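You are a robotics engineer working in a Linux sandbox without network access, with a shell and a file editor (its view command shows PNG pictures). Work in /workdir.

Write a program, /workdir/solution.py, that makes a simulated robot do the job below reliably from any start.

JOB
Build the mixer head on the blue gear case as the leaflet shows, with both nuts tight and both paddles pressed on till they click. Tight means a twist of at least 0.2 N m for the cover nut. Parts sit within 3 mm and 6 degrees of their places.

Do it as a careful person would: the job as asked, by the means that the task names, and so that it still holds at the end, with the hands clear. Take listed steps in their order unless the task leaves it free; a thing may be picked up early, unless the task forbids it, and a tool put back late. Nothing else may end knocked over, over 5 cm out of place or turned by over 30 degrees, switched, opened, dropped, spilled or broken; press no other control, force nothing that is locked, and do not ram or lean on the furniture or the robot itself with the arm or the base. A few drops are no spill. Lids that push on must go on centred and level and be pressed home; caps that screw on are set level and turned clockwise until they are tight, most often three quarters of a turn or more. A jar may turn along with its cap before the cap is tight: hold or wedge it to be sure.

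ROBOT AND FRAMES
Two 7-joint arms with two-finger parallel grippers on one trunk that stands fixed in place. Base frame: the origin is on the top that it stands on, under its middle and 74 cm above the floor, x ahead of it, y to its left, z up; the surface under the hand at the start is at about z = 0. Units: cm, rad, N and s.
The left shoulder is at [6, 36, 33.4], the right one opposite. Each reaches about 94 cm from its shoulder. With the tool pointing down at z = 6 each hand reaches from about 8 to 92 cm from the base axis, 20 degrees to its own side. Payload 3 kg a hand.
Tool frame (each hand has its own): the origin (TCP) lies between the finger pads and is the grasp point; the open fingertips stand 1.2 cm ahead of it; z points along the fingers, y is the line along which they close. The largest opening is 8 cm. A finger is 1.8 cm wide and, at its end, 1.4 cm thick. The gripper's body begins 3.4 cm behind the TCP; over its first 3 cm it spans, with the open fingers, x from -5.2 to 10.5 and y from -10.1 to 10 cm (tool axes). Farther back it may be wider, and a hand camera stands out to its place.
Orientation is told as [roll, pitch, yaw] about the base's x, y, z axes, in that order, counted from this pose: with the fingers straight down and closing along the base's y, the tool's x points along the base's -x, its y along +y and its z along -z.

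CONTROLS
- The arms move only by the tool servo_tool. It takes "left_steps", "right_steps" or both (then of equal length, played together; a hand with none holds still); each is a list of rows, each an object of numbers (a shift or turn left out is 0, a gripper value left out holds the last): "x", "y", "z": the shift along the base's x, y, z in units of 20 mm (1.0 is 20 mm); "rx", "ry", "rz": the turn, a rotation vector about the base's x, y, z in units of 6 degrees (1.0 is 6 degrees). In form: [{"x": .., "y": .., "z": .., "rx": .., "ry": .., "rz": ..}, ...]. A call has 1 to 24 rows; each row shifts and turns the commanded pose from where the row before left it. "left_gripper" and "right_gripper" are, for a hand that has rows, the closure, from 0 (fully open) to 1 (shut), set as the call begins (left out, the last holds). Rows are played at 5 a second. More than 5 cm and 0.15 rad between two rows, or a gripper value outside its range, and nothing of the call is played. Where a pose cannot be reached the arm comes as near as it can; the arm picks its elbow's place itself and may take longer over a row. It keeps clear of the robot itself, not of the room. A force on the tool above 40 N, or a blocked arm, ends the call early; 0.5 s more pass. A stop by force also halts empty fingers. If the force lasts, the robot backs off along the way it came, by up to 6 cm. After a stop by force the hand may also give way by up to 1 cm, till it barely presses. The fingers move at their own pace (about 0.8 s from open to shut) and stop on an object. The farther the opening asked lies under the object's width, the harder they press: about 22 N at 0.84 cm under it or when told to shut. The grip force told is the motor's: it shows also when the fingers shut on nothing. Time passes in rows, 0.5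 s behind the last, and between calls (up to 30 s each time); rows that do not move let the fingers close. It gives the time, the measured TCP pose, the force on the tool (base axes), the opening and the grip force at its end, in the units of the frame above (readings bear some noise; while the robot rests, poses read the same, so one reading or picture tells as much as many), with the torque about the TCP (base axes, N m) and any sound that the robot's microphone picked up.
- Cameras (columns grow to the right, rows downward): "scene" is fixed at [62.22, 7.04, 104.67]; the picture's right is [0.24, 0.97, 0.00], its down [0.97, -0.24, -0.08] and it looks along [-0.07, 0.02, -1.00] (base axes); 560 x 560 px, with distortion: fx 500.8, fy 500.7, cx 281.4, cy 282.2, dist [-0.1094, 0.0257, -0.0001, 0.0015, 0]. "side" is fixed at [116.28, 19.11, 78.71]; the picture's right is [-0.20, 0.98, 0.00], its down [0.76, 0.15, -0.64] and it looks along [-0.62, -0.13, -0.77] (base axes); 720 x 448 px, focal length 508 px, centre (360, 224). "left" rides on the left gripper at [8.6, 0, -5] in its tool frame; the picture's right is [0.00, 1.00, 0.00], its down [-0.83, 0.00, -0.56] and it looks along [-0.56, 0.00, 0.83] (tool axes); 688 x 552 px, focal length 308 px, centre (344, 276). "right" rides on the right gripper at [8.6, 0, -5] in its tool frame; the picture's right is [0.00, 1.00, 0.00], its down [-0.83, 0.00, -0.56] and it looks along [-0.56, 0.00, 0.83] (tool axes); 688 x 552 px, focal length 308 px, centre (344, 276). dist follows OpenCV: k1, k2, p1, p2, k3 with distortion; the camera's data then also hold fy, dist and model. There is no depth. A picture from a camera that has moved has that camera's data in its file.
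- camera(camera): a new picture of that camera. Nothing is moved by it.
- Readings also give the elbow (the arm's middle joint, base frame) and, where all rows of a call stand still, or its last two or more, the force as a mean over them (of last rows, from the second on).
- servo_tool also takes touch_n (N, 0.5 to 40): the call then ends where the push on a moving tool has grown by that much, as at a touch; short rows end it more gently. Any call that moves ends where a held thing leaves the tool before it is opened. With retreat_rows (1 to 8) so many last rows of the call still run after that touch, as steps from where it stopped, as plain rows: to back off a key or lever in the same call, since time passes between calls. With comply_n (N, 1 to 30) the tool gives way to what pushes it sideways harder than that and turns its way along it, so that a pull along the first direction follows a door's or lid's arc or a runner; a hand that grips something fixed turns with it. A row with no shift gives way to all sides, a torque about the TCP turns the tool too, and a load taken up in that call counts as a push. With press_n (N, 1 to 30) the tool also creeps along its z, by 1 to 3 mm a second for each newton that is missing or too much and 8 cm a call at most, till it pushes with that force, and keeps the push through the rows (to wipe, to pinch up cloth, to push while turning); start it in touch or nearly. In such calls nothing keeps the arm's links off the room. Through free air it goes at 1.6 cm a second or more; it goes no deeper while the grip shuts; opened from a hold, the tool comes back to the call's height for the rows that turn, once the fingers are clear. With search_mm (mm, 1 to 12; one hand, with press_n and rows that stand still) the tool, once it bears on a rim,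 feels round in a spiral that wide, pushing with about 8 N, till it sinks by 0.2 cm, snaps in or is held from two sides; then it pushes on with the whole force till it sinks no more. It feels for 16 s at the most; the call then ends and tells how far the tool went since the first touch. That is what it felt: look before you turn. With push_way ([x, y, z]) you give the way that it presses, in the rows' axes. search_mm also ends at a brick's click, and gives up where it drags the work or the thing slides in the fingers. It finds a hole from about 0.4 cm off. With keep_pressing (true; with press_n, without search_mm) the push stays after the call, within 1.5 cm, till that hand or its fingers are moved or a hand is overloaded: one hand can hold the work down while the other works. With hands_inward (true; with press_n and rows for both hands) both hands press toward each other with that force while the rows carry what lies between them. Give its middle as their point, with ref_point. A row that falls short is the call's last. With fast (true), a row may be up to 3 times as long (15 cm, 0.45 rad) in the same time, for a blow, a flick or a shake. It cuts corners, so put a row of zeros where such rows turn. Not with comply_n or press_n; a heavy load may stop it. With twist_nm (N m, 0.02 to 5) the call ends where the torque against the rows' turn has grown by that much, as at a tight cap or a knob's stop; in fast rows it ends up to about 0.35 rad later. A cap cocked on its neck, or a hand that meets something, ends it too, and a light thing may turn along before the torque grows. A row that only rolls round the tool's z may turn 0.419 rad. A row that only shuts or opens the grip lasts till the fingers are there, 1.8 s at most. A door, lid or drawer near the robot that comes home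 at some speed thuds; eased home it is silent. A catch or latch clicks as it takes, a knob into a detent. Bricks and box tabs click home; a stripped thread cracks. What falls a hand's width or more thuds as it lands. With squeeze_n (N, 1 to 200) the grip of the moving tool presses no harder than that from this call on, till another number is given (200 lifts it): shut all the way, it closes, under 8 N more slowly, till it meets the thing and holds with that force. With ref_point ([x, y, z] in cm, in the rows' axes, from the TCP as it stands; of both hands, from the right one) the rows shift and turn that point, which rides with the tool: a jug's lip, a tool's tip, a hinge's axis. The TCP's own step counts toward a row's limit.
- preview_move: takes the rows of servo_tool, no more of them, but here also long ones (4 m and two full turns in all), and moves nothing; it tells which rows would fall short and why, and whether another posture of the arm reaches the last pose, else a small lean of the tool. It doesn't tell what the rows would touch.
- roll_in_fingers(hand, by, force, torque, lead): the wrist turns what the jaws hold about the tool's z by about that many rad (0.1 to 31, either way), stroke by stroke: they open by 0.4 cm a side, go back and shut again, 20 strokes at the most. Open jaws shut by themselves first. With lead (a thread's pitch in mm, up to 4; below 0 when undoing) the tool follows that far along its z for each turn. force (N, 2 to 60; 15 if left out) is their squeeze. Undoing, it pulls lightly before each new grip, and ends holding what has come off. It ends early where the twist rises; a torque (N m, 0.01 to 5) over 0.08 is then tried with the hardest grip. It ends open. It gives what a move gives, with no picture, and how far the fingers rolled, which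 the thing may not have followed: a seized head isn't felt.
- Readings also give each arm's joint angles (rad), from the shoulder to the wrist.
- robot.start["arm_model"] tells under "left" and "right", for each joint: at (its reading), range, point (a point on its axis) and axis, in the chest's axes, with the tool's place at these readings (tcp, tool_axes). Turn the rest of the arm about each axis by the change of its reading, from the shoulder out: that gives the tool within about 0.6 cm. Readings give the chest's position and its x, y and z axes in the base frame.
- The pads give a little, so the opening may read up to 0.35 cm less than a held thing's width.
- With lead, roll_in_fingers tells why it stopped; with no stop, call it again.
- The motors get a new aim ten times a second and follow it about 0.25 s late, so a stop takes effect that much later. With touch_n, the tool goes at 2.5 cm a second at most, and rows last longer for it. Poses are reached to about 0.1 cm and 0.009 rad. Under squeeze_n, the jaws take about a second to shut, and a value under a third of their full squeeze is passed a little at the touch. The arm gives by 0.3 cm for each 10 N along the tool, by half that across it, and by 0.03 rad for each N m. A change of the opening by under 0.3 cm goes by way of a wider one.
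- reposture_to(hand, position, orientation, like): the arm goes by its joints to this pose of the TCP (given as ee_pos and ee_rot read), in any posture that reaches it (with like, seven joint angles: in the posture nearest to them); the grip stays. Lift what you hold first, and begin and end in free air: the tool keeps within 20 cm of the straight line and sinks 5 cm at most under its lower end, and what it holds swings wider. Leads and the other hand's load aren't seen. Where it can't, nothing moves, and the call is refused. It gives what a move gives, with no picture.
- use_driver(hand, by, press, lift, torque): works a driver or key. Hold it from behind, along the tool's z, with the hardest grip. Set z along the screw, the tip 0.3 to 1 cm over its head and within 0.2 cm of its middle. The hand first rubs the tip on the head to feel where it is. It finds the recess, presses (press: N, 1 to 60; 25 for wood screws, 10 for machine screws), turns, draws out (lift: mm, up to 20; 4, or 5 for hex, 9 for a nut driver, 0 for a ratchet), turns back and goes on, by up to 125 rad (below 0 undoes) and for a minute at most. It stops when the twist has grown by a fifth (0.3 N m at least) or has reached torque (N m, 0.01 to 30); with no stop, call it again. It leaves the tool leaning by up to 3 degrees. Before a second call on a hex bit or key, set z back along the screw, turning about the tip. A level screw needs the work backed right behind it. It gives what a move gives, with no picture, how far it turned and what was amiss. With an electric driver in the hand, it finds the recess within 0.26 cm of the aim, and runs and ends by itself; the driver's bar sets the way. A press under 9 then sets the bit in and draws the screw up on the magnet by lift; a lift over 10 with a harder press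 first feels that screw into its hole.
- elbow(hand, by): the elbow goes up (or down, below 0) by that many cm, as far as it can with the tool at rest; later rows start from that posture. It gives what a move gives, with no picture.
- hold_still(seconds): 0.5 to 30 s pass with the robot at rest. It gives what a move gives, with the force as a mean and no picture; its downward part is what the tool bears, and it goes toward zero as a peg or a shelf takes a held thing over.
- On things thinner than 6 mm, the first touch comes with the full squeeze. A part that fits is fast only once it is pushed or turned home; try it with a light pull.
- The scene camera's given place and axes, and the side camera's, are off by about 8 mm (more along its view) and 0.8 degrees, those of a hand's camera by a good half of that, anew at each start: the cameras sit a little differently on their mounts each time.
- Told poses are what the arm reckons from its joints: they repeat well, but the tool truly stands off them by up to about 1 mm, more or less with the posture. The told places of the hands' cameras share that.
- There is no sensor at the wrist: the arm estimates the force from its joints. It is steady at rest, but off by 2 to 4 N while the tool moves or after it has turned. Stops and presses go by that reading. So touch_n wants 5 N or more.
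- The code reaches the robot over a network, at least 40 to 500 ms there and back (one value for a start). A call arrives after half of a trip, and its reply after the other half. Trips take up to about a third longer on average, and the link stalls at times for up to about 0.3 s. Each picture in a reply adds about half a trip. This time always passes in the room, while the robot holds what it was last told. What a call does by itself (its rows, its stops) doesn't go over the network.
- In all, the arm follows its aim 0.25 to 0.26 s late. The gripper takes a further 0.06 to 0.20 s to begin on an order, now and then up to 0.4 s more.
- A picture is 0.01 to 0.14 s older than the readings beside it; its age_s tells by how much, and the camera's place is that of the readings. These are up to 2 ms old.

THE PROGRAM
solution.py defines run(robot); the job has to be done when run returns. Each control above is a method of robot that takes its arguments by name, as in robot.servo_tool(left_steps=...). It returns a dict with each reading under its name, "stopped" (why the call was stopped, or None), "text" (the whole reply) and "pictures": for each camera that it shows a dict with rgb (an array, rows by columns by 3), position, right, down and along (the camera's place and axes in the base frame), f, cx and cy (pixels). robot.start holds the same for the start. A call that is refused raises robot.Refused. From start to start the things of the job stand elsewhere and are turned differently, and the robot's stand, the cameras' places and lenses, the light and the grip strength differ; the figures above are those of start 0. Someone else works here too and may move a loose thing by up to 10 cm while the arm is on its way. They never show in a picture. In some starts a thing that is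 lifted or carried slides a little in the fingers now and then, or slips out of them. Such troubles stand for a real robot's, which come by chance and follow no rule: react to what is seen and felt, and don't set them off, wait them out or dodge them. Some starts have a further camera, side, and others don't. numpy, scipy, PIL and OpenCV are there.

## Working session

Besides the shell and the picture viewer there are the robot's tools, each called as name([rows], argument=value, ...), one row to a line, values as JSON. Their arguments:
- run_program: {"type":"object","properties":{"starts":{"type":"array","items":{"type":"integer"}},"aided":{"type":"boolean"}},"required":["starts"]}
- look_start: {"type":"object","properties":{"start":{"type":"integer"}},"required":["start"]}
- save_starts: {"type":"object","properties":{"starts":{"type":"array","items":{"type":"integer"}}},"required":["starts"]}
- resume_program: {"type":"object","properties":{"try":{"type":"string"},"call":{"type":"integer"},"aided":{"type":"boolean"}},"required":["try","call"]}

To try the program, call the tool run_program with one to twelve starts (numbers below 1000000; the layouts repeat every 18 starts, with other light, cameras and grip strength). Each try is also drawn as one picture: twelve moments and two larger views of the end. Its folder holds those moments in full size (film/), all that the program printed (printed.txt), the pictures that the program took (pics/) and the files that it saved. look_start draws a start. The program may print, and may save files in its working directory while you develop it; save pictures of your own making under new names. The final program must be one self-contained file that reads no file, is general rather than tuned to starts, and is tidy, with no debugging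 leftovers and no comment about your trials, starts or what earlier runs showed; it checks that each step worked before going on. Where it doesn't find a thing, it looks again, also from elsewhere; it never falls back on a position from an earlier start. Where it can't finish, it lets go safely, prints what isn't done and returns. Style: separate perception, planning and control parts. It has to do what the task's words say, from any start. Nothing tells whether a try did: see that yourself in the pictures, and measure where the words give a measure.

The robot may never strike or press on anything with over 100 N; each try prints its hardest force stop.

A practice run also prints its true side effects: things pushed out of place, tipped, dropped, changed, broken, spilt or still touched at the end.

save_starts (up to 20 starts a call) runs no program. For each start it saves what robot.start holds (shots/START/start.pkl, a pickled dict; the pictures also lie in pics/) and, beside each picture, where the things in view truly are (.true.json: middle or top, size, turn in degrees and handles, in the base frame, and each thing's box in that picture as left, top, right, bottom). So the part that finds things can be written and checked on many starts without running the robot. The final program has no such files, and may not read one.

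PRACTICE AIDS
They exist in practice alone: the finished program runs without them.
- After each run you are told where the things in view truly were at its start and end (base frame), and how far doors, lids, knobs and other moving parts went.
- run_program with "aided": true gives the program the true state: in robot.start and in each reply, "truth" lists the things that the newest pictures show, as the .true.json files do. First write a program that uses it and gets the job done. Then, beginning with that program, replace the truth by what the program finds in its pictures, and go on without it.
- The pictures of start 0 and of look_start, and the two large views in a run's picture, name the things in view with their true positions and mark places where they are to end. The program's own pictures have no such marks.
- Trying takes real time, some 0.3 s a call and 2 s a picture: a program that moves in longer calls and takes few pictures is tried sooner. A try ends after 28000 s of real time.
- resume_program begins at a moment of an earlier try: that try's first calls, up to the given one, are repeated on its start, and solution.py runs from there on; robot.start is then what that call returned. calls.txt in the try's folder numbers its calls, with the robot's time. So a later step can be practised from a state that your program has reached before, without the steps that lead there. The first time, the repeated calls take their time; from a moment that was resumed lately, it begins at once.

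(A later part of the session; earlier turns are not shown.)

```bash
cd /workdir && wc -l src/*.py dev/*.py && cat src/00_head.py src/10_geometry.py src/20_models.py src/25_kinds.py
```

```text
    16 src/00_head.py
   259 src/10_geometry.py
   114 src/20_models.py
    60 src/25_kinds.py
   205 src/30_edges.py
   110 src/35_search.py
   162 src/40_finder.py
    48 src/45_track.py
    89 src/50_chain.py
   141 src/55_routes.py
   105 src/60_grasps.py
   168 src/70_control.py
   128 src/80_bench.py
   172 src/85_handling.py
   171 src/90_assembly.py
    34 dev/base0.py
    69 dev/base1.py
    26 dev/e1.py
    46 dev/e2.py
    26 dev/e3.py
    29 dev/e4.py
    35 dev/e5.py
    22 dev/e6.py
     5 dev/e7.py
    32 dev/hook.py
    66 dev/lib.py
    14 dev/m1.py
    19 dev/m2.py
    31 dev/m3.py
    18 dev/m4.py
    50 dev/meas.py
    18 dev/t1.py
    21 dev/t2.py
    14 dev/t3.py
    14 dev/t4.py
    18 dev/t5.py
    21 dev/t6.py
    34 dev/t7.py
    21 dev/tri.py
  2631 total
"""Builds the mixer head on the blue gear case, in the order of the leaflet.

The file has five parts: geometry and part models, perception, planning, control, and the job itself.
Lengths are in cm, angles in rad, forces in N. A pose is a 4 x 4 matrix in the base frame unless said otherwise.
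"""
import itertools
from contextlib import suppress
from dataclasses import dataclass, field, replace
from functools import cached_property, lru_cache

import cv2
import numpy as np
from scipy.optimize import least_squares
from scipy.spatial import cKDTree
from scipy.spatial.transform import Rotation


# ======================================================================================================================
# Geometry
# ======================================================================================================================

X, Y, Z = np.eye(3)
TURN = 2 * np.pi


def norm(v):
    return np.sqrt(np.einsum("...i,...i", v, v))


def unit(v):
    v = np.asarray(v, float)
    return v / np.maximum(norm(v), 1e-12)[..., None]


def wrap(angle, period=TURN):
    return (angle + period / 2) % period - period / 2


def rotation(vector):
    vector = np.asarray(vector, float)
    if vector.ndim == 1:
        return cv2.Rodrigues(vector)[0]
    return Rotation.from_rotvec(vector.reshape(-1, 3)).as_matrix().reshape(*vector.shape, 3)


def rotation_vector(matrix):
    return Rotation.from_matrix(matrix[..., :3, :3]).as_rotvec()


def make_pose(position=(0, 0, 0), axes=np.eye(3)):
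    pose = np.zeros(np.broadcast_shapes(np.shape(position)[:-1], np.shape(axes)[:-2]) + (4, 4))
    pose[..., :3, :3], pose[..., :3, 3], pose[..., 3, 3] = axes, position, 1
    return pose


def upright(x, y, z=0.0, yaw=0.0):
    return make_pose((x, y, z), rotation(yaw * Z))


def inverse(pose):
    return make_pose(-pose[:3, :3].T @ pose[:3, 3], pose[:3, :3].T)


def apply(pose, points):
    """Points as the pose places them; with a stack of poses, one set of points for each."""
    origin = pose[:3, 3] if pose.ndim == 2 else pose[..., None, :3, 3]
    return np.asarray(points, float) @ np.swapaxes(pose[..., :3, :3], -1, -2) + origin


def moved(pose, shift=(0, 0, 0), turn=(0, 0, 0), about=None):
    """The pose turned about a point (its own origin if none is given) and then shifted."""
    about = pose[:3, 3] if about is None else np.asarray(about, float)
    turning = rotation(turn)
    return make_pose(about + turning @ (pose[:3, 3] - about) + shift, turning @ pose[:3, :3])


def difference(start, end):
    """The shift and the rotation vector that lead from one pose to the other."""
    return end[:3, 3] - start[:3, 3], rotation_vector(end[:3, :3] @ start[:3, :3].T)


def yaw_of(pose):
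    return np.arctan2(pose[1, 0], pose[0, 0])


def tilt_of(pose):
    return np.arccos(np.clip(pose[2, 2], -1, 1))


def heading(angle):
    return np.stack([np.cos(angle), np.sin(angle), np.zeros_like(angle)], -1)


def grid(*axes):
    return np.stack(np.meshgrid(*axes, indexing="ij"), -1).reshape(-1, len(axes))


def along_line(a, b, spacing):
    count = max(1, int(norm(b - a) / spacing + 0.5))
    return a + np.outer((np.arange(count) + 0.5) / count, b - a)


class Section:
    """A flat figure, bounded by closed loops, kept as a map of the distance from it (below zero inside)."""
    MARGIN = 1.0

    def __init__(self, loops):
        corners = np.vstack(loops)
        self.low, self.high = corners.min(0) - self.MARGIN, corners.max(0) + self.MARGIN
        self.cell = max(0.02, max(self.high - self.low) / 800)
        mask = np.zeros(((self.high - self.low) / self.cell + 2).astype(int)[::-1], np.uint8)
        cv2.fillPoly(mask, [np.round((loop - self.low) / self.cell).astype(np.int32) for loop in loops], 1)
        outside, inside = (cv2.distanceTransform(m, cv2.DIST_L2, 5) for m in (1 - mask, mask))
        self.map = self.cell * (outside - inside)

    def look_up(self, u, v):
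        column = np.clip((u - self.low[0]) / self.cell + 0.5, 0, self.map.shape[1] - 1).astype(np.int32)
        row = np.clip((v - self.low[1]) / self.cell + 0.5, 0, self.map.shape[0] - 1).astype(np.int32)
        return self.map[row, column]

    def contains(self, u, v):
        return self.look_up(u, v) < -1.5 * self.cell

    def distance(self, u, v):
        beyond = np.hypot(u - np.clip(u, self.low[0], self.high[0]), v - np.clip(v, self.low[1], self.high[1]))
        within = self.look_up(u, v)
        return np.where(beyond > 0, np.hypot(within, beyond), within)


class Lathe:
    """A closed (radius, height) profile, swept about an upright axis through `at`."""

    def __init__(self, profile, at=(0, 0)):
        self.profile = np.array(profile, float)
        self.at = np.array([*at, 0.0])
        radius, heights = self.profile[:, 0].max(), self.profile[:, 1]
        self.box = self.at + np.array([[-radius, -radius, heights.min()], [radius, radius, heights.max()]])

    @cached_property
    def section(self):
        return Section([self.profile - np.outer(self.profile[:, 0] == 0, (0.1, 0))])

    def radii(self, points):
        return np.hypot(points[..., 0] - self.at[0], points[..., 1] - self.at[1])

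    def contains(self, points):
        return self.section.contains(self.radii(points), points[..., 2])

    def distance(self, points):
        return self.section.distance(self.radii(points), points[..., 2])

    def edges(self, eye, spacing):
        """Yields points and tangents of the circles at the profile's corners and of the outline seen from the eye."""
        for (r, z), (r_next, z_next) in zip(self.profile, np.roll(self.profile, -1, 0)):
            if r == 0:
                continue
            angles = np.linspace(0, TURN, max(8, int(TURN * r / spacing)), endpoint=False)
            yield self.at + r * heading(angles) + z * Z, heading(angles + TURN / 4)
            if r_next == 0 or abs(z_next - z) < max(0.1, spacing / 2):
                continue
            x, y, height = eye - self.at
            cosine = (r + (r_next - r) * (height - z) / (z_next - z)) / max(np.hypot(x, y), 1e-6)
            for side in (-1, 1) if abs(cosine) < 1 else ():
                out = heading(np.arctan2(y, x) + side * np.arccos(cosine))
                a, b = self.at + r * out + z * Z, self.at + r_next * out + z_next * Z
                yield along_line(a, b, spacing), unit(b - a)


class Prism:
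    """A flat figure drawn out between two levels. The columns of `axes` are its two axes and its normal."""

    def __init__(self, loops, low, high, axes=np.eye(3)):
        self.loops = [np.array(loop, float) for loop in loops]
        self.low, self.high, self.axes = low, high, np.array(axes, float)
        corners = np.vstack(self.loops)
        self.box = np.sort(np.array([[*corners.min(0), low], [*corners.max(0), high]]) @ self.axes.T, 0)

    @cached_property
    def section(self):
        return Section(self.loops)

    def contains(self, points):
        u, v, level = np.moveaxis(points @ self.axes, -1, 0)
        return (level > self.low + 0.02) & (level < self.high - 0.02) & self.section.contains(u, v)

    def distance(self, points):
        u, v, level = np.moveaxis(points @ self.axes, -1, 0)
        aside, above = self.section.distance(u, v), np.maximum(self.low - level, level - self.high)
        return np.where((aside > 0) & (above > 0), np.hypot(aside, above), np.maximum(aside, above))

    def edges(self, eye, spacing):
        """Yields points and tangents of both end faces, of the sharp corners and of the outline seen from the eye."""
        for loop in self.loops:
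            sides = np.roll(loop, -1, 0) - loop
            ways, ends = unit(sides), np.cumsum(norm(sides))
            steps = along_line(np.zeros(1), ends[-1:], spacing)[:, 0]
            side = np.searchsorted(ends, steps)
            flat = loop[side] + sides[side] - ways[side] * (ends[side] - steps)[:, None]
            for level in (self.low, self.high):
                yield flat @ self.axes.T[:2] + level * self.axes[:, 2], ways[side] @ self.axes.T[:2]
            sight = (eye @ self.axes)[:2] - loop
            facing = ways[:, 0] * sight[:, 1] > ways[:, 1] * sight[:, 0]
            sharp = np.sum(ways * np.roll(ways, 1, 0), 1) < 0.3
            levels = along_line(self.low * self.axes[:, 2], self.high * self.axes[:, 2], spacing)
            corners = loop[sharp | (facing != np.roll(facing, 1))] @ self.axes.T[:2]
            yield (corners[:, None] + levels).reshape(-1, 3), self.axes[:, 2]


class Shape:
    """A rigid thing, made up of lathed and drawn-out solids."""

    def __init__(self, *solids):
        self.solids = solids
        self.box = np.array([np.min([s.box[0] for s in solids], 0), np.max([s.box[1] for s in solids], 0)])
        self.middle = self.box.mean(0)
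        self.height = self.box[1, 2]
        self.span = norm(self.box[1] - self.middle)

    @cached_property
    def skin(self):
        """Points spread over the shape's edges and sides."""
        points = np.vstack([self.edges(100 * eye, 0.5)[0] for eye in (X, Y)])
        return points[np.unique(np.round(points / (0.25 + self.span / 10) * (1, 1, 3)), axis=0, return_index=True)[1]]

    @cached_property
    def flesh(self):
        """Points spread through the shape's inside."""
        points = np.random.default_rng(0).uniform(*self.box, (3000, 3))
        return points[self.contains(points)][:150]

    def contains(self, points):
        return np.any([solid.contains(points) for solid in self.solids], 0)

    def distance(self, points):
        return np.min([solid.distance(points) for solid in self.solids], 0)

    def edges(self, eye, spacing):
        pieces = [piece for solid in self.solids for piece in solid.edges(eye, spacing)]
        return np.vstack([p for p, _ in pieces]), np.vstack([np.broadcast_to(t, p.shape) for p, t in pieces])

    def hides(self, points, eye):
        """For each point, whether this shape lies between it and the eye."""
        hidden = np.zeros(len(points), bool)
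        rays = unit(eye - points) + 1e-9
        for solid in self.solids:
            crossings = (solid.box[:, None] - points) / rays
            enter = np.maximum(crossings.min(0).max(1), 0.05)
            leave = np.minimum(crossings.max(0).min(1), norm(eye - points))
            hit = np.flatnonzero((leave > enter) & ~hidden)
            if len(hit):
                lengths = leave[hit] - enter[hit]
                steps = np.linspace(0.03, 1, int(np.clip(lengths.max() / 0.12, 6, 40))) ** 1.5
                depths = enter[hit, None] + lengths[:, None] * steps
                hidden[hit] = solid.contains(points[hit, None] + depths[..., None] * rays[hit, None]).any(1)
        return hidden

    def visible_edges(self, eye, spacing):
        points, tangents = self.edges(eye, spacing)
        seen = ~self.hides(points, eye)
        return points[seen], tangents[seen]


def rectangle(x0, y0, x1, y1, rounding=0.0):
    centres = [(x1 - rounding, y1 - rounding), (x0 + rounding, y1 - rounding),
               (x0 + rounding, y0 + rounding), (x1 - rounding, y0 + rounding)]
    arc = np.linspace(0, TURN / 4, 5 if rounding else 1)
    return np.vstack([centre + rounding * heading(arc + i * TURN / 4)[:, :2] for i, centre in enumerate(centres)])


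def toothed(count, flank):
    """The outline of a gear with a tooth on its x axis. The flank lists (radius, half width) from root to tip."""
    flank = np.array(flank)
    tooth = np.vstack([flank * (1, -1), flank[::-1]])
    return np.vstack([tooth @ rotation(i * TURN / count * Z)[:2, :2].T for i in range(count)])


# ======================================================================================================================
# Models of the parts and of the robot. A part's origin is the middle of its foot; its z axis points up when it is fitted.
# ======================================================================================================================

TEETH = 16
PITCH = 0.125
PINS = [(3.2, 0.0), (-3.2, 0.0)]
STUDS = [(0.0, 4.4), (0.0, -4.4)]


def disc(x, y, radius):
    return np.array([x, y]) + radius * heading(np.linspace(0, TURN, 96, endpoint=False))[:, :2]


def post(radius, low, high, chamfer=0.0, at=(0, 0)):
    shoulder = [(radius, high - chamfer)] if chamfer else []
    return Lathe([(0, low), (radius, low), *shoulder, (radius - chamfer, high), (0, high)], at)


def tube(inner, outer, low, high):
    return Lathe([(inner, low), (outer, low), (outer, high), (inner, high)])


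def block(x0, x1, y0, y1, z0, z1):
    return Prism([rectangle(x0, y0, x1, y1)], z0, z1)


def gear_wheel(height):
    return Prism([toothed(TEETH, [(1.36, 0.146), (1.58, 0.138), (1.76, 0.042)])], 0, height)


CASE = Shape(
    Lathe([(0, 2), (6.58, 2), (6.58, 4.2), (5.92, 4.2), (5.89, 5), (5.5, 5), (5.5, 4.2), (5.5, 3), (0, 3)]),
    *[post(0.4, 3, 4.4, 0.08, at) for at in PINS], *[post(0.4, 3, 6.8, 0.1, at) for at in STUDS],
    block(-0.41, 0.41, -0.41, 0.41, 3.28, 4.88), post(1.09, 3, 3.28))
PLATE = Shape(block(-7.97, 7.97, -7.46, 7.46, 0, 0.76),
              *[post(0.63, 0.76, 1.36, at=at) for at in itertools.product((-6.8, 6.8), (-6.3, 6.3))])
PLATED_CASE = Shape(*CASE.solids, *PLATE.solids)
HOLDER = Shape(block(-3, 3, -6.5, 6.5, 0, 1.2), *[post(0.75, 1.2, 2.4, at=(0, y)) for y in (-3.5, 3.5)])
BUSH = Shape(Lathe([(0.43, 0), (1.07, 0), (1.07, 0.32), (0.68, 0.32), (0.68, 1.51), (0.43, 1.51)]))
SUN = Shape(gear_wheel(1.25), post(0.9, 1.25, 3.7, 0.15))
PLANET = Shape(gear_wheel(1.3), post(1.1, 1.3, 1.54), post(0.8, 1.54, 5.5, 0.15))
RING = Shape(Lathe([(5.98, 0), (6.59, 0), (6.59, 0.79), (6.13, 0.79), (5.98, 0.65)]))
COVER = Shape(
    Prism([disc(0, 0, 6.58), disc(0, 0, 0.96), *[disc(*at, 1.0) for at in PINS], *[disc(*at, 0.6) for at in STUDS]],
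          0, 0.84),
    *[Lathe([(0.86, 0.1), (1.05, 0.1), (1.0, 0.84), (0.86, 0.69)], at) for at in PINS],
    *[Lathe([(0.46, 0.1), (0.65, 0.1), (0.6, 0.84), (0.46, 0.69)], at) for at in STUDS], tube(0.96, 1.38, 0.84, 2.24))
NUT = Shape(tube(0.44, 1.17, 0.64, 1.8), tube(0.44, 0.85, 0, 0.64))
SEAL = Shape(Lathe([(0.82, 0.15), (0.95, 0), (1.15, 0), (1.25, 0.12), (1.25, 0.9), (0.82, 0.88)]))
PADDLE = Shape(post(1.13, 0, 2.24, 0.11),
               Prism([rectangle(-2.29, 2.24, 2.29, 7.22, 0.53), rectangle(-1.6, 2.87, 1.6, 6.46, 0.38)], -0.29, 0.29,
                     np.column_stack([X, Z, Y])))

BOARD = Shape(Prism([[(-9.65, 0), (5.75, 26.5), (5.9, 26.4), (-9.45, 0)]], -21, 21, np.column_stack([Y, Z, X])))
LEAFLET = Shape(Prism([[(-9.65, 0), (5.8, 26.6), (9.65, 0)]], -21, 21, np.column_stack([Y, Z, X])))

TRUNK = Shape(post(5.1, 0, 5.5), post(3.7, 5.5, 8.3), block(-13, 7, -3, 3, 8.3, 10.6), post(2.0, 10.6, 70, at=(-1, 0)))
ARM_STAND = Shape(Lathe([(0, 0), (7.6, 0), (6.2, 14), (6.2, 20), (11, 26), (11, 38), (0, 41)]),
                  Prism([[(4, 6.5), (0, 9.5), (-15.5, 7), (-15.5, -7), (0, -9.5), (4, -6.5)]], 0, 2),
                  block(-13, 0, -6.8, 6.8, 0, 14))
FINGER_TIP = 1.2
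FINGER_HALF_WIDTH = 0.9
FULL_OPENING = 8.0
CAMERA = np.array([8.6, 0, -5])


def balls(radius, xs, ys, zs):
    return grid(xs, ys, zs, [radius])


def finger_balls(opening):
    """Balls (x, y, z, radius in the tool frame) that fill both fingers."""
    finger = np.vstack([balls(0.35, (-0.6, 0, 0.6), (0.35, 1.1), (0.85, 0.3, -0.3, -0.9)),
                        balls(0.6, (-0.4, 0.4), (0.6, 1.4), (-1.5,)), balls(0.7, (-0.4, 0.4), (0.7, 1.9), (-2.2, -3))])
    finger[:, 1] += opening / 2
    return np.vstack([finger, finger * (1, -1, 1, 1)])


HAND_BALLS = np.vstack([
    balls(1.3, (-1.1, 0, 1.1), np.linspace(-9, 9, 15), (-4.6,)), balls(2.9, (0,), np.linspace(-7.5, 7.5, 7), (-8,)),
    balls(1.3, (-4.1,), (-0.6, 0.6), (-5.9, -7.6)), balls(2.3, (9.2,), (0,), (-6.7,)), balls(1.3, (4, 6.3), (0,), (-8.7,)),
    balls(3.0, (0,), (6,), (-13.5,)), balls(4.7, (0,), (0,), (-14, -17.5, -21, -25))])


@lru_cache
def fingers(opening):
    """Both fingers as a shape in the tool frame."""
    side = np.array([(0, 1.15), (1.5, 1.15), (1.6, -0.8), (2.7, -2.2), (2.7, -4.5), (0, -4.5)]) + (opening / 2, 0)
    return Shape(*[Prism([side * (sign, 1)], -0.95, 0.95, np.column_stack([Y, Z, X])) for sign in (1, -1)])


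@dataclass(eq=False)
class Thing:
    """A shape at a pose. The arms keep `berth` more distance from it than from other things."""
    shape: Shape
    pose: np.ndarray
    berth: float = 0.0

    @property
    def middle(self):
        return apply(self.pose, self.shape.middle)

    def distance(self, points):
        return self.shape.distance(apply(inverse(self.pose), points))

    def hides(self, points, eye):
        rays, offset = unit(points - eye), self.middle - eye
        hidden = offset @ offset - (rays @ offset) ** 2 < self.shape.span ** 2
        if hidden.any():
            to_shape = inverse(self.pose)
            hidden[hidden] = self.shape.hides(apply(to_shape, points[hidden]), apply(to_shape, eye))
        return hidden


@dataclass(frozen=True)
class Grip:
    """A way to hold a part. The fingers close level, `width` apart, about a point `offset` from the part's axis."""
    width: float
    tip: float                      # height of the fingertips over the part's foot
    spins: tuple = ()               # turns of the closing line from the part's y axis; any, if none is listed
    offset: float = 0.0
    for_fitting: bool = True


@dataclass(frozen=True, eq=False)
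class Kind:
    """A sort of part: how it looks, how it is held and where on the case it belongs."""
    name: str
    shape: Shape
    hues: tuple                     # how much red and blue outweigh green, against the table's grey
    lightness: tuple = (-3, 3)      # its range, as a logarithm against the table's
    period: float = 0.0             # the turn after which it looks the same again; 0 if it is round
    tumbles: tuple = ()             # tilts at which it can come to rest, other than upright
    grips: tuple = ()
    seats: tuple = ()
    short: float = 0.0              # how far above its seat the hand can bring it straight down
    entry: float = 0.0              # how far above its seat it first meets what it goes on


@dataclass(eq=False)
class Part(Thing):
    kind: Kind = None
    fitted: bool = False


def seats(places, height, yaw=0.0):
    return tuple(upright(*place, height, yaw) for place in places)


TOOTH = TURN / TEETH
MIDDLE = [(0.0, 0.0)]
ACROSS, ALONG = (0, np.pi), (TURN / 4, -TURN / 4)

BUSHES = Kind("bronze bush", BUSH, (0.42, -0.68), tumbles=(1.89, np.pi), grips=(Grip(1.36, 0.45),), seats=seats(PINS, 3.0), entry=1.4)
SUN_GEAR = Kind("sun gear", SUN, (0.03, 0.04), (-3, -0.7), TOOTH, tumbles=(1.93, TURN / 4), grips=(Grip(1.8, 1.5),),
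                seats=seats(MIDDLE, 3.3), entry=1.6)
PLANETS = Kind("planet gear", PLANET, (0.04, 0), (-0.8, 3), TOOTH, tumbles=(1.8,), grips=(Grip(1.6, 2.2), Grip(1.6, 3.6)),
               seats=seats(PINS, 3.3, TOOTH / 2), entry=1.25)
SEALING_RING = Kind("sealing ring", RING, (0.08, -0.05), grips=(Grip(0.6, 0.25, offset=6.285),), seats=seats(MIDDLE, 4.2), entry=0.8, short=0.55)
GEAR_COVER = Kind("gear cover", COVER, (0.06, 0), period=np.pi, grips=(Grip(2.8, 1.0),), seats=seats(MIDDLE, 5.0), entry=3.8)
NUTS = Kind("cover nut", NUT, (0.24, -0.77), tumbles=(TURN / 4, np.pi), grips=(Grip(2.3, 0.7),), seats=seats(STUDS, 5.84), entry=0.96, short=0.7)
SEALS = Kind("shaft seal", SEAL, (0.6, -0.19), tumbles=(TURN / 4,), grips=(Grip(2.45, 0.15),), seats=seats(PINS, 5.84), entry=2.96)
PADDLES = Kind("mixing paddle", PADDLE, (0.03, -0.05), period=np.pi, tumbles=(1.73,),
               grips=(Grip(0.58, 5.7, ACROSS), Grip(4.58, 4.3, ALONG, for_fitting=False)), seats=seats(PINS, 7.2, TOOTH / 2), entry=1.6)
PADDLE_HOLDER = Kind("paddle holder", HOLDER, (-0.3, -0.18), period=np.pi)
STEPS = (BUSHES, SUN_GEAR, PLANETS, SEALING_RING, GEAR_COVER, NUTS, SEALS, PADDLES)


def resting(shape, point, tilt, yaw):
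    """The pose of the shape with its middle over the point and its lowest edge level with it."""
    axes = rotation(yaw * Z) @ rotation(tilt * X)
    return make_pose(point - axes @ shape.middle * (1, 1, 0) - (shape.skin @ axes[2]).min() * Z, axes)
```

```bash
cd /workdir && cat src/30_edges.py src/35_search.py
```

```text
# ======================================================================================================================
# Perception
# ======================================================================================================================

@dataclass
class Outline:
    """The visible edges of a shape in one view: points and tangents on the shape, pixels and normals in the picture."""
    points: np.ndarray
    tangents: np.ndarray
    pixels: np.ndarray
    normals: np.ndarray


class View:
    """A picture, freed of distortion, with the pose of its camera."""
    DIRECTIONS = 8

    def __init__(self, picture):
        self.rgb = np.ascontiguousarray(picture["rgb"][..., :3])
        self.focal = np.array([picture["f"], picture.get("fy", picture["f"])], float)
        self.centre = np.array([picture["cx"], picture["cy"]]) - 0.5
        self.size = np.array(self.rgb.shape[1::-1])
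        if np.any(picture.get("dist", 0)):
            matrix = np.array([[self.focal[0], 0, self.centre[0]], [0, self.focal[1], self.centre[1]], [0, 0, 1]])
            self.rgb = cv2.undistort(self.rgb, matrix, np.asarray(picture["dist"], float))
        axes = np.column_stack([picture["right"], picture["down"], picture["along"]])
        self.told = self.pose = make_pose(picture["position"], Rotation.from_matrix(axes).as_matrix())
        self.covered = np.zeros(self.rgb.shape[:2], bool)
        self.screens = []
        self.tool = None
        self._responses = {}

    @property
    def eye(self):
        return self.pose[:3, 3]

    @cached_property
    def tones(self):
        """The colours on a scale on which edges in the dark count about as much as edges in the light."""
        return cv2.GaussianBlur(20 * np.sqrt(self.rgb.astype(np.float32) + 8), (0, 0), 0.6)

    @cached_property
    def against_table(self):
        """The logarithms of the colours, counted from those of the table."""
        logs = np.log(cv2.GaussianBlur(self.rgb.astype(np.float32), (0, 0), 0.8) + 6)
        pixels = self.project(grid(np.arange(5, 90, 1.5), np.arange(-25, 25, 1.5), [0]))
        samples = logs[self.index(pixels[self.shows(pixels)])]
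        samples = samples[np.ptp(samples, axis=1) < 0.3]
        return logs - np.median(samples if len(samples) > 20 else logs.reshape(-1, 3), 0)

    @cached_property
    def hues(self):
        """How much red and blue outweigh green."""
        return self.against_table[..., ::2] - self.against_table[..., 1:2]

    @cached_property
    def lightness(self):
        return self.against_table.mean(-1)

    @cached_property
    def busy(self):
        """From 0 where the picture is plain to 1 on clear edges."""
        return np.clip(self.responses(0).max(0).astype(np.float32) / 100 - 1.3, 0, 1)

    def gradients(self):
        return [cv2.Sobel(self.tones, cv2.CV_32F, dx, 1 - dx, scale=1 / 8) for dx in (1, 0)]

    @cached_property
    def faint(self):
        """The contrast of an edge that just stands out from the grain."""
        across, down = (g[::3, ::3] for g in self.gradients())
        return max(2.0, 2.8 * float(np.percentile(np.sqrt(np.mean(across ** 2 + down ** 2, -1)), 40)))

    def responses(self, slack):
        """For each edge direction, a map from 0 to 255 of how clearly such an edge passes within `slack` pixels."""
        if slack and slack not in self._responses:
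            kernel = cv2.getStructuringElement(cv2.MORPH_ELLIPSE, (2 * slack + 1,) * 2)
            self._responses[slack] = np.array([cv2.dilate(layer, kernel) for layer in self.responses(0)])
        elif slack not in self._responses:
            across, down = self.gradients()
            mean = np.full((1, 3), 1 / 3, np.float32)
            xx, xy, yy = (cv2.transform(m, mean) for m in (across * across, across * down, down * down))
            layers = []
            for c, s, _ in heading(np.arange(self.DIRECTIONS) * np.pi / self.DIRECTIONS).tolist():
                energy = np.maximum(c * c * xx + 2 * c * s * xy + s * s * yy, 0)
                layers.append(255 * energy / (energy + 4 * np.maximum(xx + yy - energy, 0) + self.faint ** 2))
            self._responses[0] = np.array(layers).astype(np.uint8)
        return self._responses[slack]

    def direction(self, normals):
        return np.round(np.arctan2(normals[..., 1], normals[..., 0]) / np.pi * self.DIRECTIONS).astype(int) % self.DIRECTIONS

    def to_pixels(self, in_camera):
        return in_camera[..., :2] / np.maximum(in_camera[..., 2:], 0.1) * self.focal + self.centre

    def project(self, points):
        return self.to_pixels(apply(inverse(self.pose), points))

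    def on_level(self, pixels, height):
        """Where the rays through these pixels meet the level plane at that height."""
        flat = (np.asarray(pixels, float) - self.centre) / self.focal
        rays = flat @ self.pose[:3, :2].T + self.pose[:3, 2]
        return self.eye + rays * (height - self.eye[2]) / np.minimum(rays[..., 2:], -1e-3)

    def index(self, pixels):
        whole = np.clip(pixels + 0.5, 0, self.size - 1).astype(np.int32)
        return whole[..., 1], whole[..., 0]

    def cover(self, centres, radii):
        """Blanks out what these balls hide."""
        mask = self.covered.astype(np.uint8)
        for centre, radius in zip(apply(inverse(self.pose), centres), radii):
            if centre[2] > radius:
                cv2.circle(mask, self.to_pixels(centre).astype(int).tolist(), int(radius * self.focal[0] / centre[2]), 1, -1)
        self.covered = mask.astype(bool)

    def shows(self, pixels):
        return np.all((pixels > 2) & (pixels < self.size - 3), -1) & ~self.covered[self.index(pixels)]

    def sees(self, points, screens=()):
        seen = self.shows(self.project(points))
        for screen in (*self.screens, *screens):
            seen[seen] = ~screen.hides(points[seen], self.eye)
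        return seen

    def outline(self, shape, in_camera, spacing=2.0, screens=()):
        """The shape's edges, `spacing` pixels apart, as far as the screening things leave them in sight."""
        eye = inverse(in_camera)[:3, 3]
        points, tangents = shape.visible_edges(eye, spacing * norm(eye - shape.middle) / self.focal[0])
        pixels = self.to_pixels(apply(in_camera, points))
        seen = self.sees(apply(self.pose @ in_camera, points), screens)
        points, tangents, pixels = points[seen], tangents[seen], pixels[seen]
        ways = unit(self.to_pixels(apply(in_camera, points + 0.01 * tangents)) - pixels)
        return Outline(points, tangents, pixels, ways[:, ::-1] * (1, -1))

    def nearest_edges(self, outline, reach):
        """For each point of the outline, the offset along its normal of the likeliest edge, and how clear that is."""
        if not len(outline.pixels):
            return np.zeros(0), np.zeros(0)
        offsets = np.arange(-reach - 1, reach + 1.1, 0.5)
        taps = (outline.pixels[:, None, None] + offsets[:, None] * outline.normals[:, None, None]
                + np.array([-1, 0, 1])[:, None, None] * (outline.normals[:, ::-1] * (1, -1))[:, None, None])
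        samples = cv2.remap(self.tones, taps.reshape(len(taps), -1, 2).astype(np.float32), None, cv2.INTER_LINEAR,
                            borderMode=cv2.BORDER_REPLICATE).reshape(*taps.shape[:3], 3)
        profile = samples.mean(1)
        across = np.mean((profile[:, 2:] - profile[:, :-2]) ** 2, -1)
        sideways = np.mean((samples[:, 2, 2:-2] - samples[:, 0, 2:-2]) ** 2, -1) / 4
        before, here, after = np.sqrt([across[:, :-2], across[:, 1:-1], across[:, 2:]])
        clear = ((here > before) & (here >= after)) * here ** 2 / (here ** 2 + 4 * sideways + self.faint ** 2)
        merit = clear * np.sqrt(here) * np.exp(-(offsets[2:-2] / reach) ** 2 * 1.5)
        best = np.arange(len(merit)), merit.argmax(1)
        bend = np.maximum(2 * here[best] - before[best] - after[best], 1e-6)
        return offsets[2:-2][best[1]] + np.clip(0.25 * (after[best] - before[best]) / bend, -0.5, 0.5), clear[best]


def adjust(terms, doubts, reaches, start=None):
    """Finds the parameters that lay model edges on picture edges.

    Each term is (view, shape, function from the parameters to the shape's pose in that camera, screens). The doubts
    tell how far from zero each parameter is expected to lie; the reaches, how far edges are sought in each round.
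    """
    doubts = np.asarray(doubts, float)
    free = np.flatnonzero(doubts)
    values = np.zeros(len(doubts)) if start is None else np.array(start, float)
    for reach in reaches:
        slopes, offsets, clarity = [], [], []
        for view, shape, pose_of, screens in terms:
            outline = view.outline(shape, pose_of(values), 2.0 if reach < 3 else 3.5, screens)
            found = view.nearest_edges(outline, reach)
            nudged = [view.to_pixels(apply(pose_of(values + 1e-5 * step), outline.points))
                      for step in np.eye(len(values))[free]]
            slopes.append(np.sum((np.array(nudged) - outline.pixels) * outline.normals, -1).T / 1e-5)
            offsets.append(found[0])
            clarity.append(found[1])
        slopes, offsets, clarity = np.vstack(slopes), np.concatenate(offsets), np.concatenate(clarity)
        step = np.zeros(len(free))
        for scale in (0.6 * reach, 0.4 * reach, 0.3 * reach, 0.3 * reach):
            weights = 0.2 * clarity ** 2 / (1 + ((offsets - slopes @ step) / scale) ** 2) ** 2
            step = np.linalg.solve((slopes.T * weights) @ slopes + np.diag(doubts[free] ** -2),
                                   (slopes.T * weights) @ offsets - values[free] / doubts[free] ** 2)
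        values[free] += step
    return values


def refine(shape, pose, views, doubts, reaches=(5, 3, 2, 1.5, 1.5), screens=(), frame=None):
    """Improves a pose by shifts along and turns about the axes of `frame` (the base's, at the shape, by default)."""
    frame = make_pose(pose[:3, 3]) if frame is None else frame
    in_frame = inverse(frame) @ pose

    def placer(before):
        return lambda values: before @ make_pose(values[:3], rotation(values[3:])) @ in_frame

    terms = [(view, shape, placer(inverse(view.pose) @ frame), screens) for view in views]
    return placer(frame)(adjust(terms, doubts, reaches))


def support(shape, pose, views, screens=()):
    """The share of the shape's visible edges that the pictures bear out."""
    shares = [np.zeros(1)]
    for view in views:
        offsets, clarity = view.nearest_edges(view.outline(shape, inverse(view.pose) @ pose, 2.0, screens), 1.5)
        shares.append(clarity * np.exp(-0.5 * offsets ** 2))
    return float(np.concatenate(shares).mean())



def search(shape, poses, shifts, views, slack, screens=()):
    """Scores each pose at each shift by how well its edges meet the pictures', give or take `slack` cm."""
    hits, counts = np.zeros((len(poses), len(shifts))), np.zeros((len(poses), 1))
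    middle = apply(poses[0], shape.middle)
    for view in views:
        to_camera = inverse(view.pose)
        scale = view.focal[0] / norm(view.eye - middle)
        responses = view.responses(int(np.clip(slack * scale + 0.5, 0, 5)))
        offsets = (shifts @ view.pose[:3, :3]).T[..., None].astype(np.float32)
        samples = np.vstack([apply(pose, shape.flesh[:30]) for pose in poses])
        in_the_way = [screen for screen in screens if screen.hides(samples, view.eye).any()]
        for i, pose in enumerate(poses):
            outline = view.outline(shape, to_camera @ pose, max(2.5, shape.span * scale / 10), in_the_way)
            x, y, depth = apply(to_camera @ pose, outline.points).T[:, None].astype(np.float32) + offsets
            column, row = (np.clip(side / depth * float(focal) + float(centre + 0.5), 0, int(size) - 1).astype(np.int32)
                           for side, focal, centre, size in zip((x, y), view.focal, view.centre, view.size))
            hits[i] += responses[view.direction(outline.normals), row, column].sum(1) / 255
            counts[i] += len(outline.points)
    return hits / (counts + 10)


def best_match(shape, poses, radius, step, views, screens=()):
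    """The best of the poses when each may shift level by up to `radius`, and its score."""
    line = np.arange(-round(radius / step), round(radius / step) + 1) * step
    shifts = grid(line, line, [0])
    shifts = shifts[norm(shifts) <= radius + step / 2]
    scores = search(shape, poses, shifts, views, step / 2, screens)
    pose, shift = np.unravel_index(scores.argmax(), scores.shape)
    return moved(poses[pose], shifts[shift]), scores.max()


def find_blue(view):
    """Where the picture shows a blue patch as large as the case, or None."""
    xs, ys = np.arange(10, 95, 0.5), np.arange(-60, 60, 0.5)
    points = grid(xs, ys, [3.5])
    pixels = view.project(points)
    blue = np.clip((view.hues[view.index(pixels)] @ (-0.5, 1) - 0.1) / 0.15, 0, 1) * view.shows(pixels)
    kernel = cv2.getStructuringElement(cv2.MORPH_ELLIPSE, (27, 27)).astype(float)
    filling = cv2.filter2D(blue.reshape(len(xs), len(ys)), -1, kernel / kernel.sum())
    return points[filling.argmax()] * (1, 1, 0) if filling.max() > 0.4 else None


def find_leaflet(view, case):
    """The pose of the printed board that faces the case, or None."""
    def on_board(across, up):
        return grid(across, up, [0]) @ np.array([[21, 0, 0], [0, 15.4, 26.5], [0, 0, 0]]) - 9.65 * Y

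    wide, high = np.linspace(-0.95, 0.95, 16), np.linspace(0.03, 0.97, 12)
    rims = [on_board(wide, [0]), on_board(wide, [1]), on_board([-1], high), on_board([1], high)]
    face = on_board(wide[1::2], high[1::2])
    paper = cv2.dilate(((view.hues @ (1, -1) > 0.12) & (view.lightness > 0)).astype(np.uint8), np.ones((7, 7), np.uint8))
    printed = cv2.dilate(view.busy, np.ones((13, 13), np.uint8))
    responses = view.responses(4)
    best, found = 0.4, None
    for yaw in np.arange(0, TURN, 0.04):
        axes = rotation(yaw * Z)
        places = case + grid(np.arange(-30, 30, 1.2), np.arange(18, 50, 1.2), [0]) @ axes.T
        tallies = []
        for points in (*rims, face):
            pixels = view.project(places[:, None] + points @ axes.T)
            shown, index = view.shows(pixels), view.index(pixels)
            direction = view.direction((pixels[:, -1:] - pixels[:, :1])[..., ::-1] * (1, -1))
            marks = paper[index] * printed[index] if points is face else (responses[(direction, *index)] / 255) ** 2
            tallies.append(np.mean(np.where(shown, marks, 0.4), 1))
        scores = np.sqrt(np.mean(tallies[:4], 0) * tallies[4])
        if scores.max() > best:
            best, found = scores.max(), make_pose(places[scores.argmax()], axes)
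    return None if found is None else refine(BOARD, found, [view], [1, 1, 0, 0, 0, 0.05], (7, 5, 3))


def fit_case(pose, view):
    """The case as a camera sees it whose true place isn't known yet."""
    sight = apply(pose, CASE.middle) - view.eye
    poses = [moved(pose, share * sight) for share in np.arange(-0.08, 0.09, 0.01)]
    pose, _ = best_match(PLATED_CASE, poses, 1.2, 0.15, [view])
    fits = [refine(PLATED_CASE, moved(pose, share * sight), [view], [0.5, 0.5, 0.6, 0.01, 0.01, 0.04])
            for share in (-0.015, 0, 0.015)]
    return max(fits, key=lambda fit: support(PLATED_CASE, fit, [view]))


def find_case(near, view):
    """The pose of the case from one close picture, or None."""
    pose, _ = best_match(PLATED_CASE, [upright(*near[:2], 0, yaw) for yaw in np.arange(0, np.pi, 0.06)], 6, 0.4, [view])
    fits = [fit_case(pose @ upright(0, 0, 0, turn), view) for turn in (0, TURN / 4)]
    best = max(fits, key=lambda fit: support(PLATED_CASE, fit, [view]))
    return best if support(CASE, best, [view]) > 0.4 else None


def calibrate(views, case, mount_doubts, case_doubts):
    """How a camera truly sits on its mount, and the pose of the case, from pictures of the case."""
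    def mount_of(values):
        return make_pose(values[:3], rotation(values[3:6]))

    def case_of(values):
        return upright(*(case[:2, 3] + values[6:8]), 0, yaw_of(case) + values[8])

    def placer(view):
        return lambda values: inverse(view.told @ mount_of(values)) @ case_of(values)

    def misfits(shares):
        return np.r_[shares, np.ravel([apply(placer(view)(shares * doubts), CASE.skin) - apply(fit, CASE.skin)
                                       for view, fit in zip(views, fits)])]

    doubts = np.r_[mount_doubts, case_doubts]
    fits = [inverse(view.pose) @ fit_case(best_match(PLATED_CASE, [case], 5, 0.4, [view])[0], view) for view in views]
    rough = least_squares(misfits, np.zeros(9), loss="soft_l1").x * doubts
    values = adjust([(view, CASE, placer(view), ()) for view in views], doubts, (4, 3, 2, 1.5, 1.5, 1.5), rough)
    return mount_of(values), case_of(values)
```

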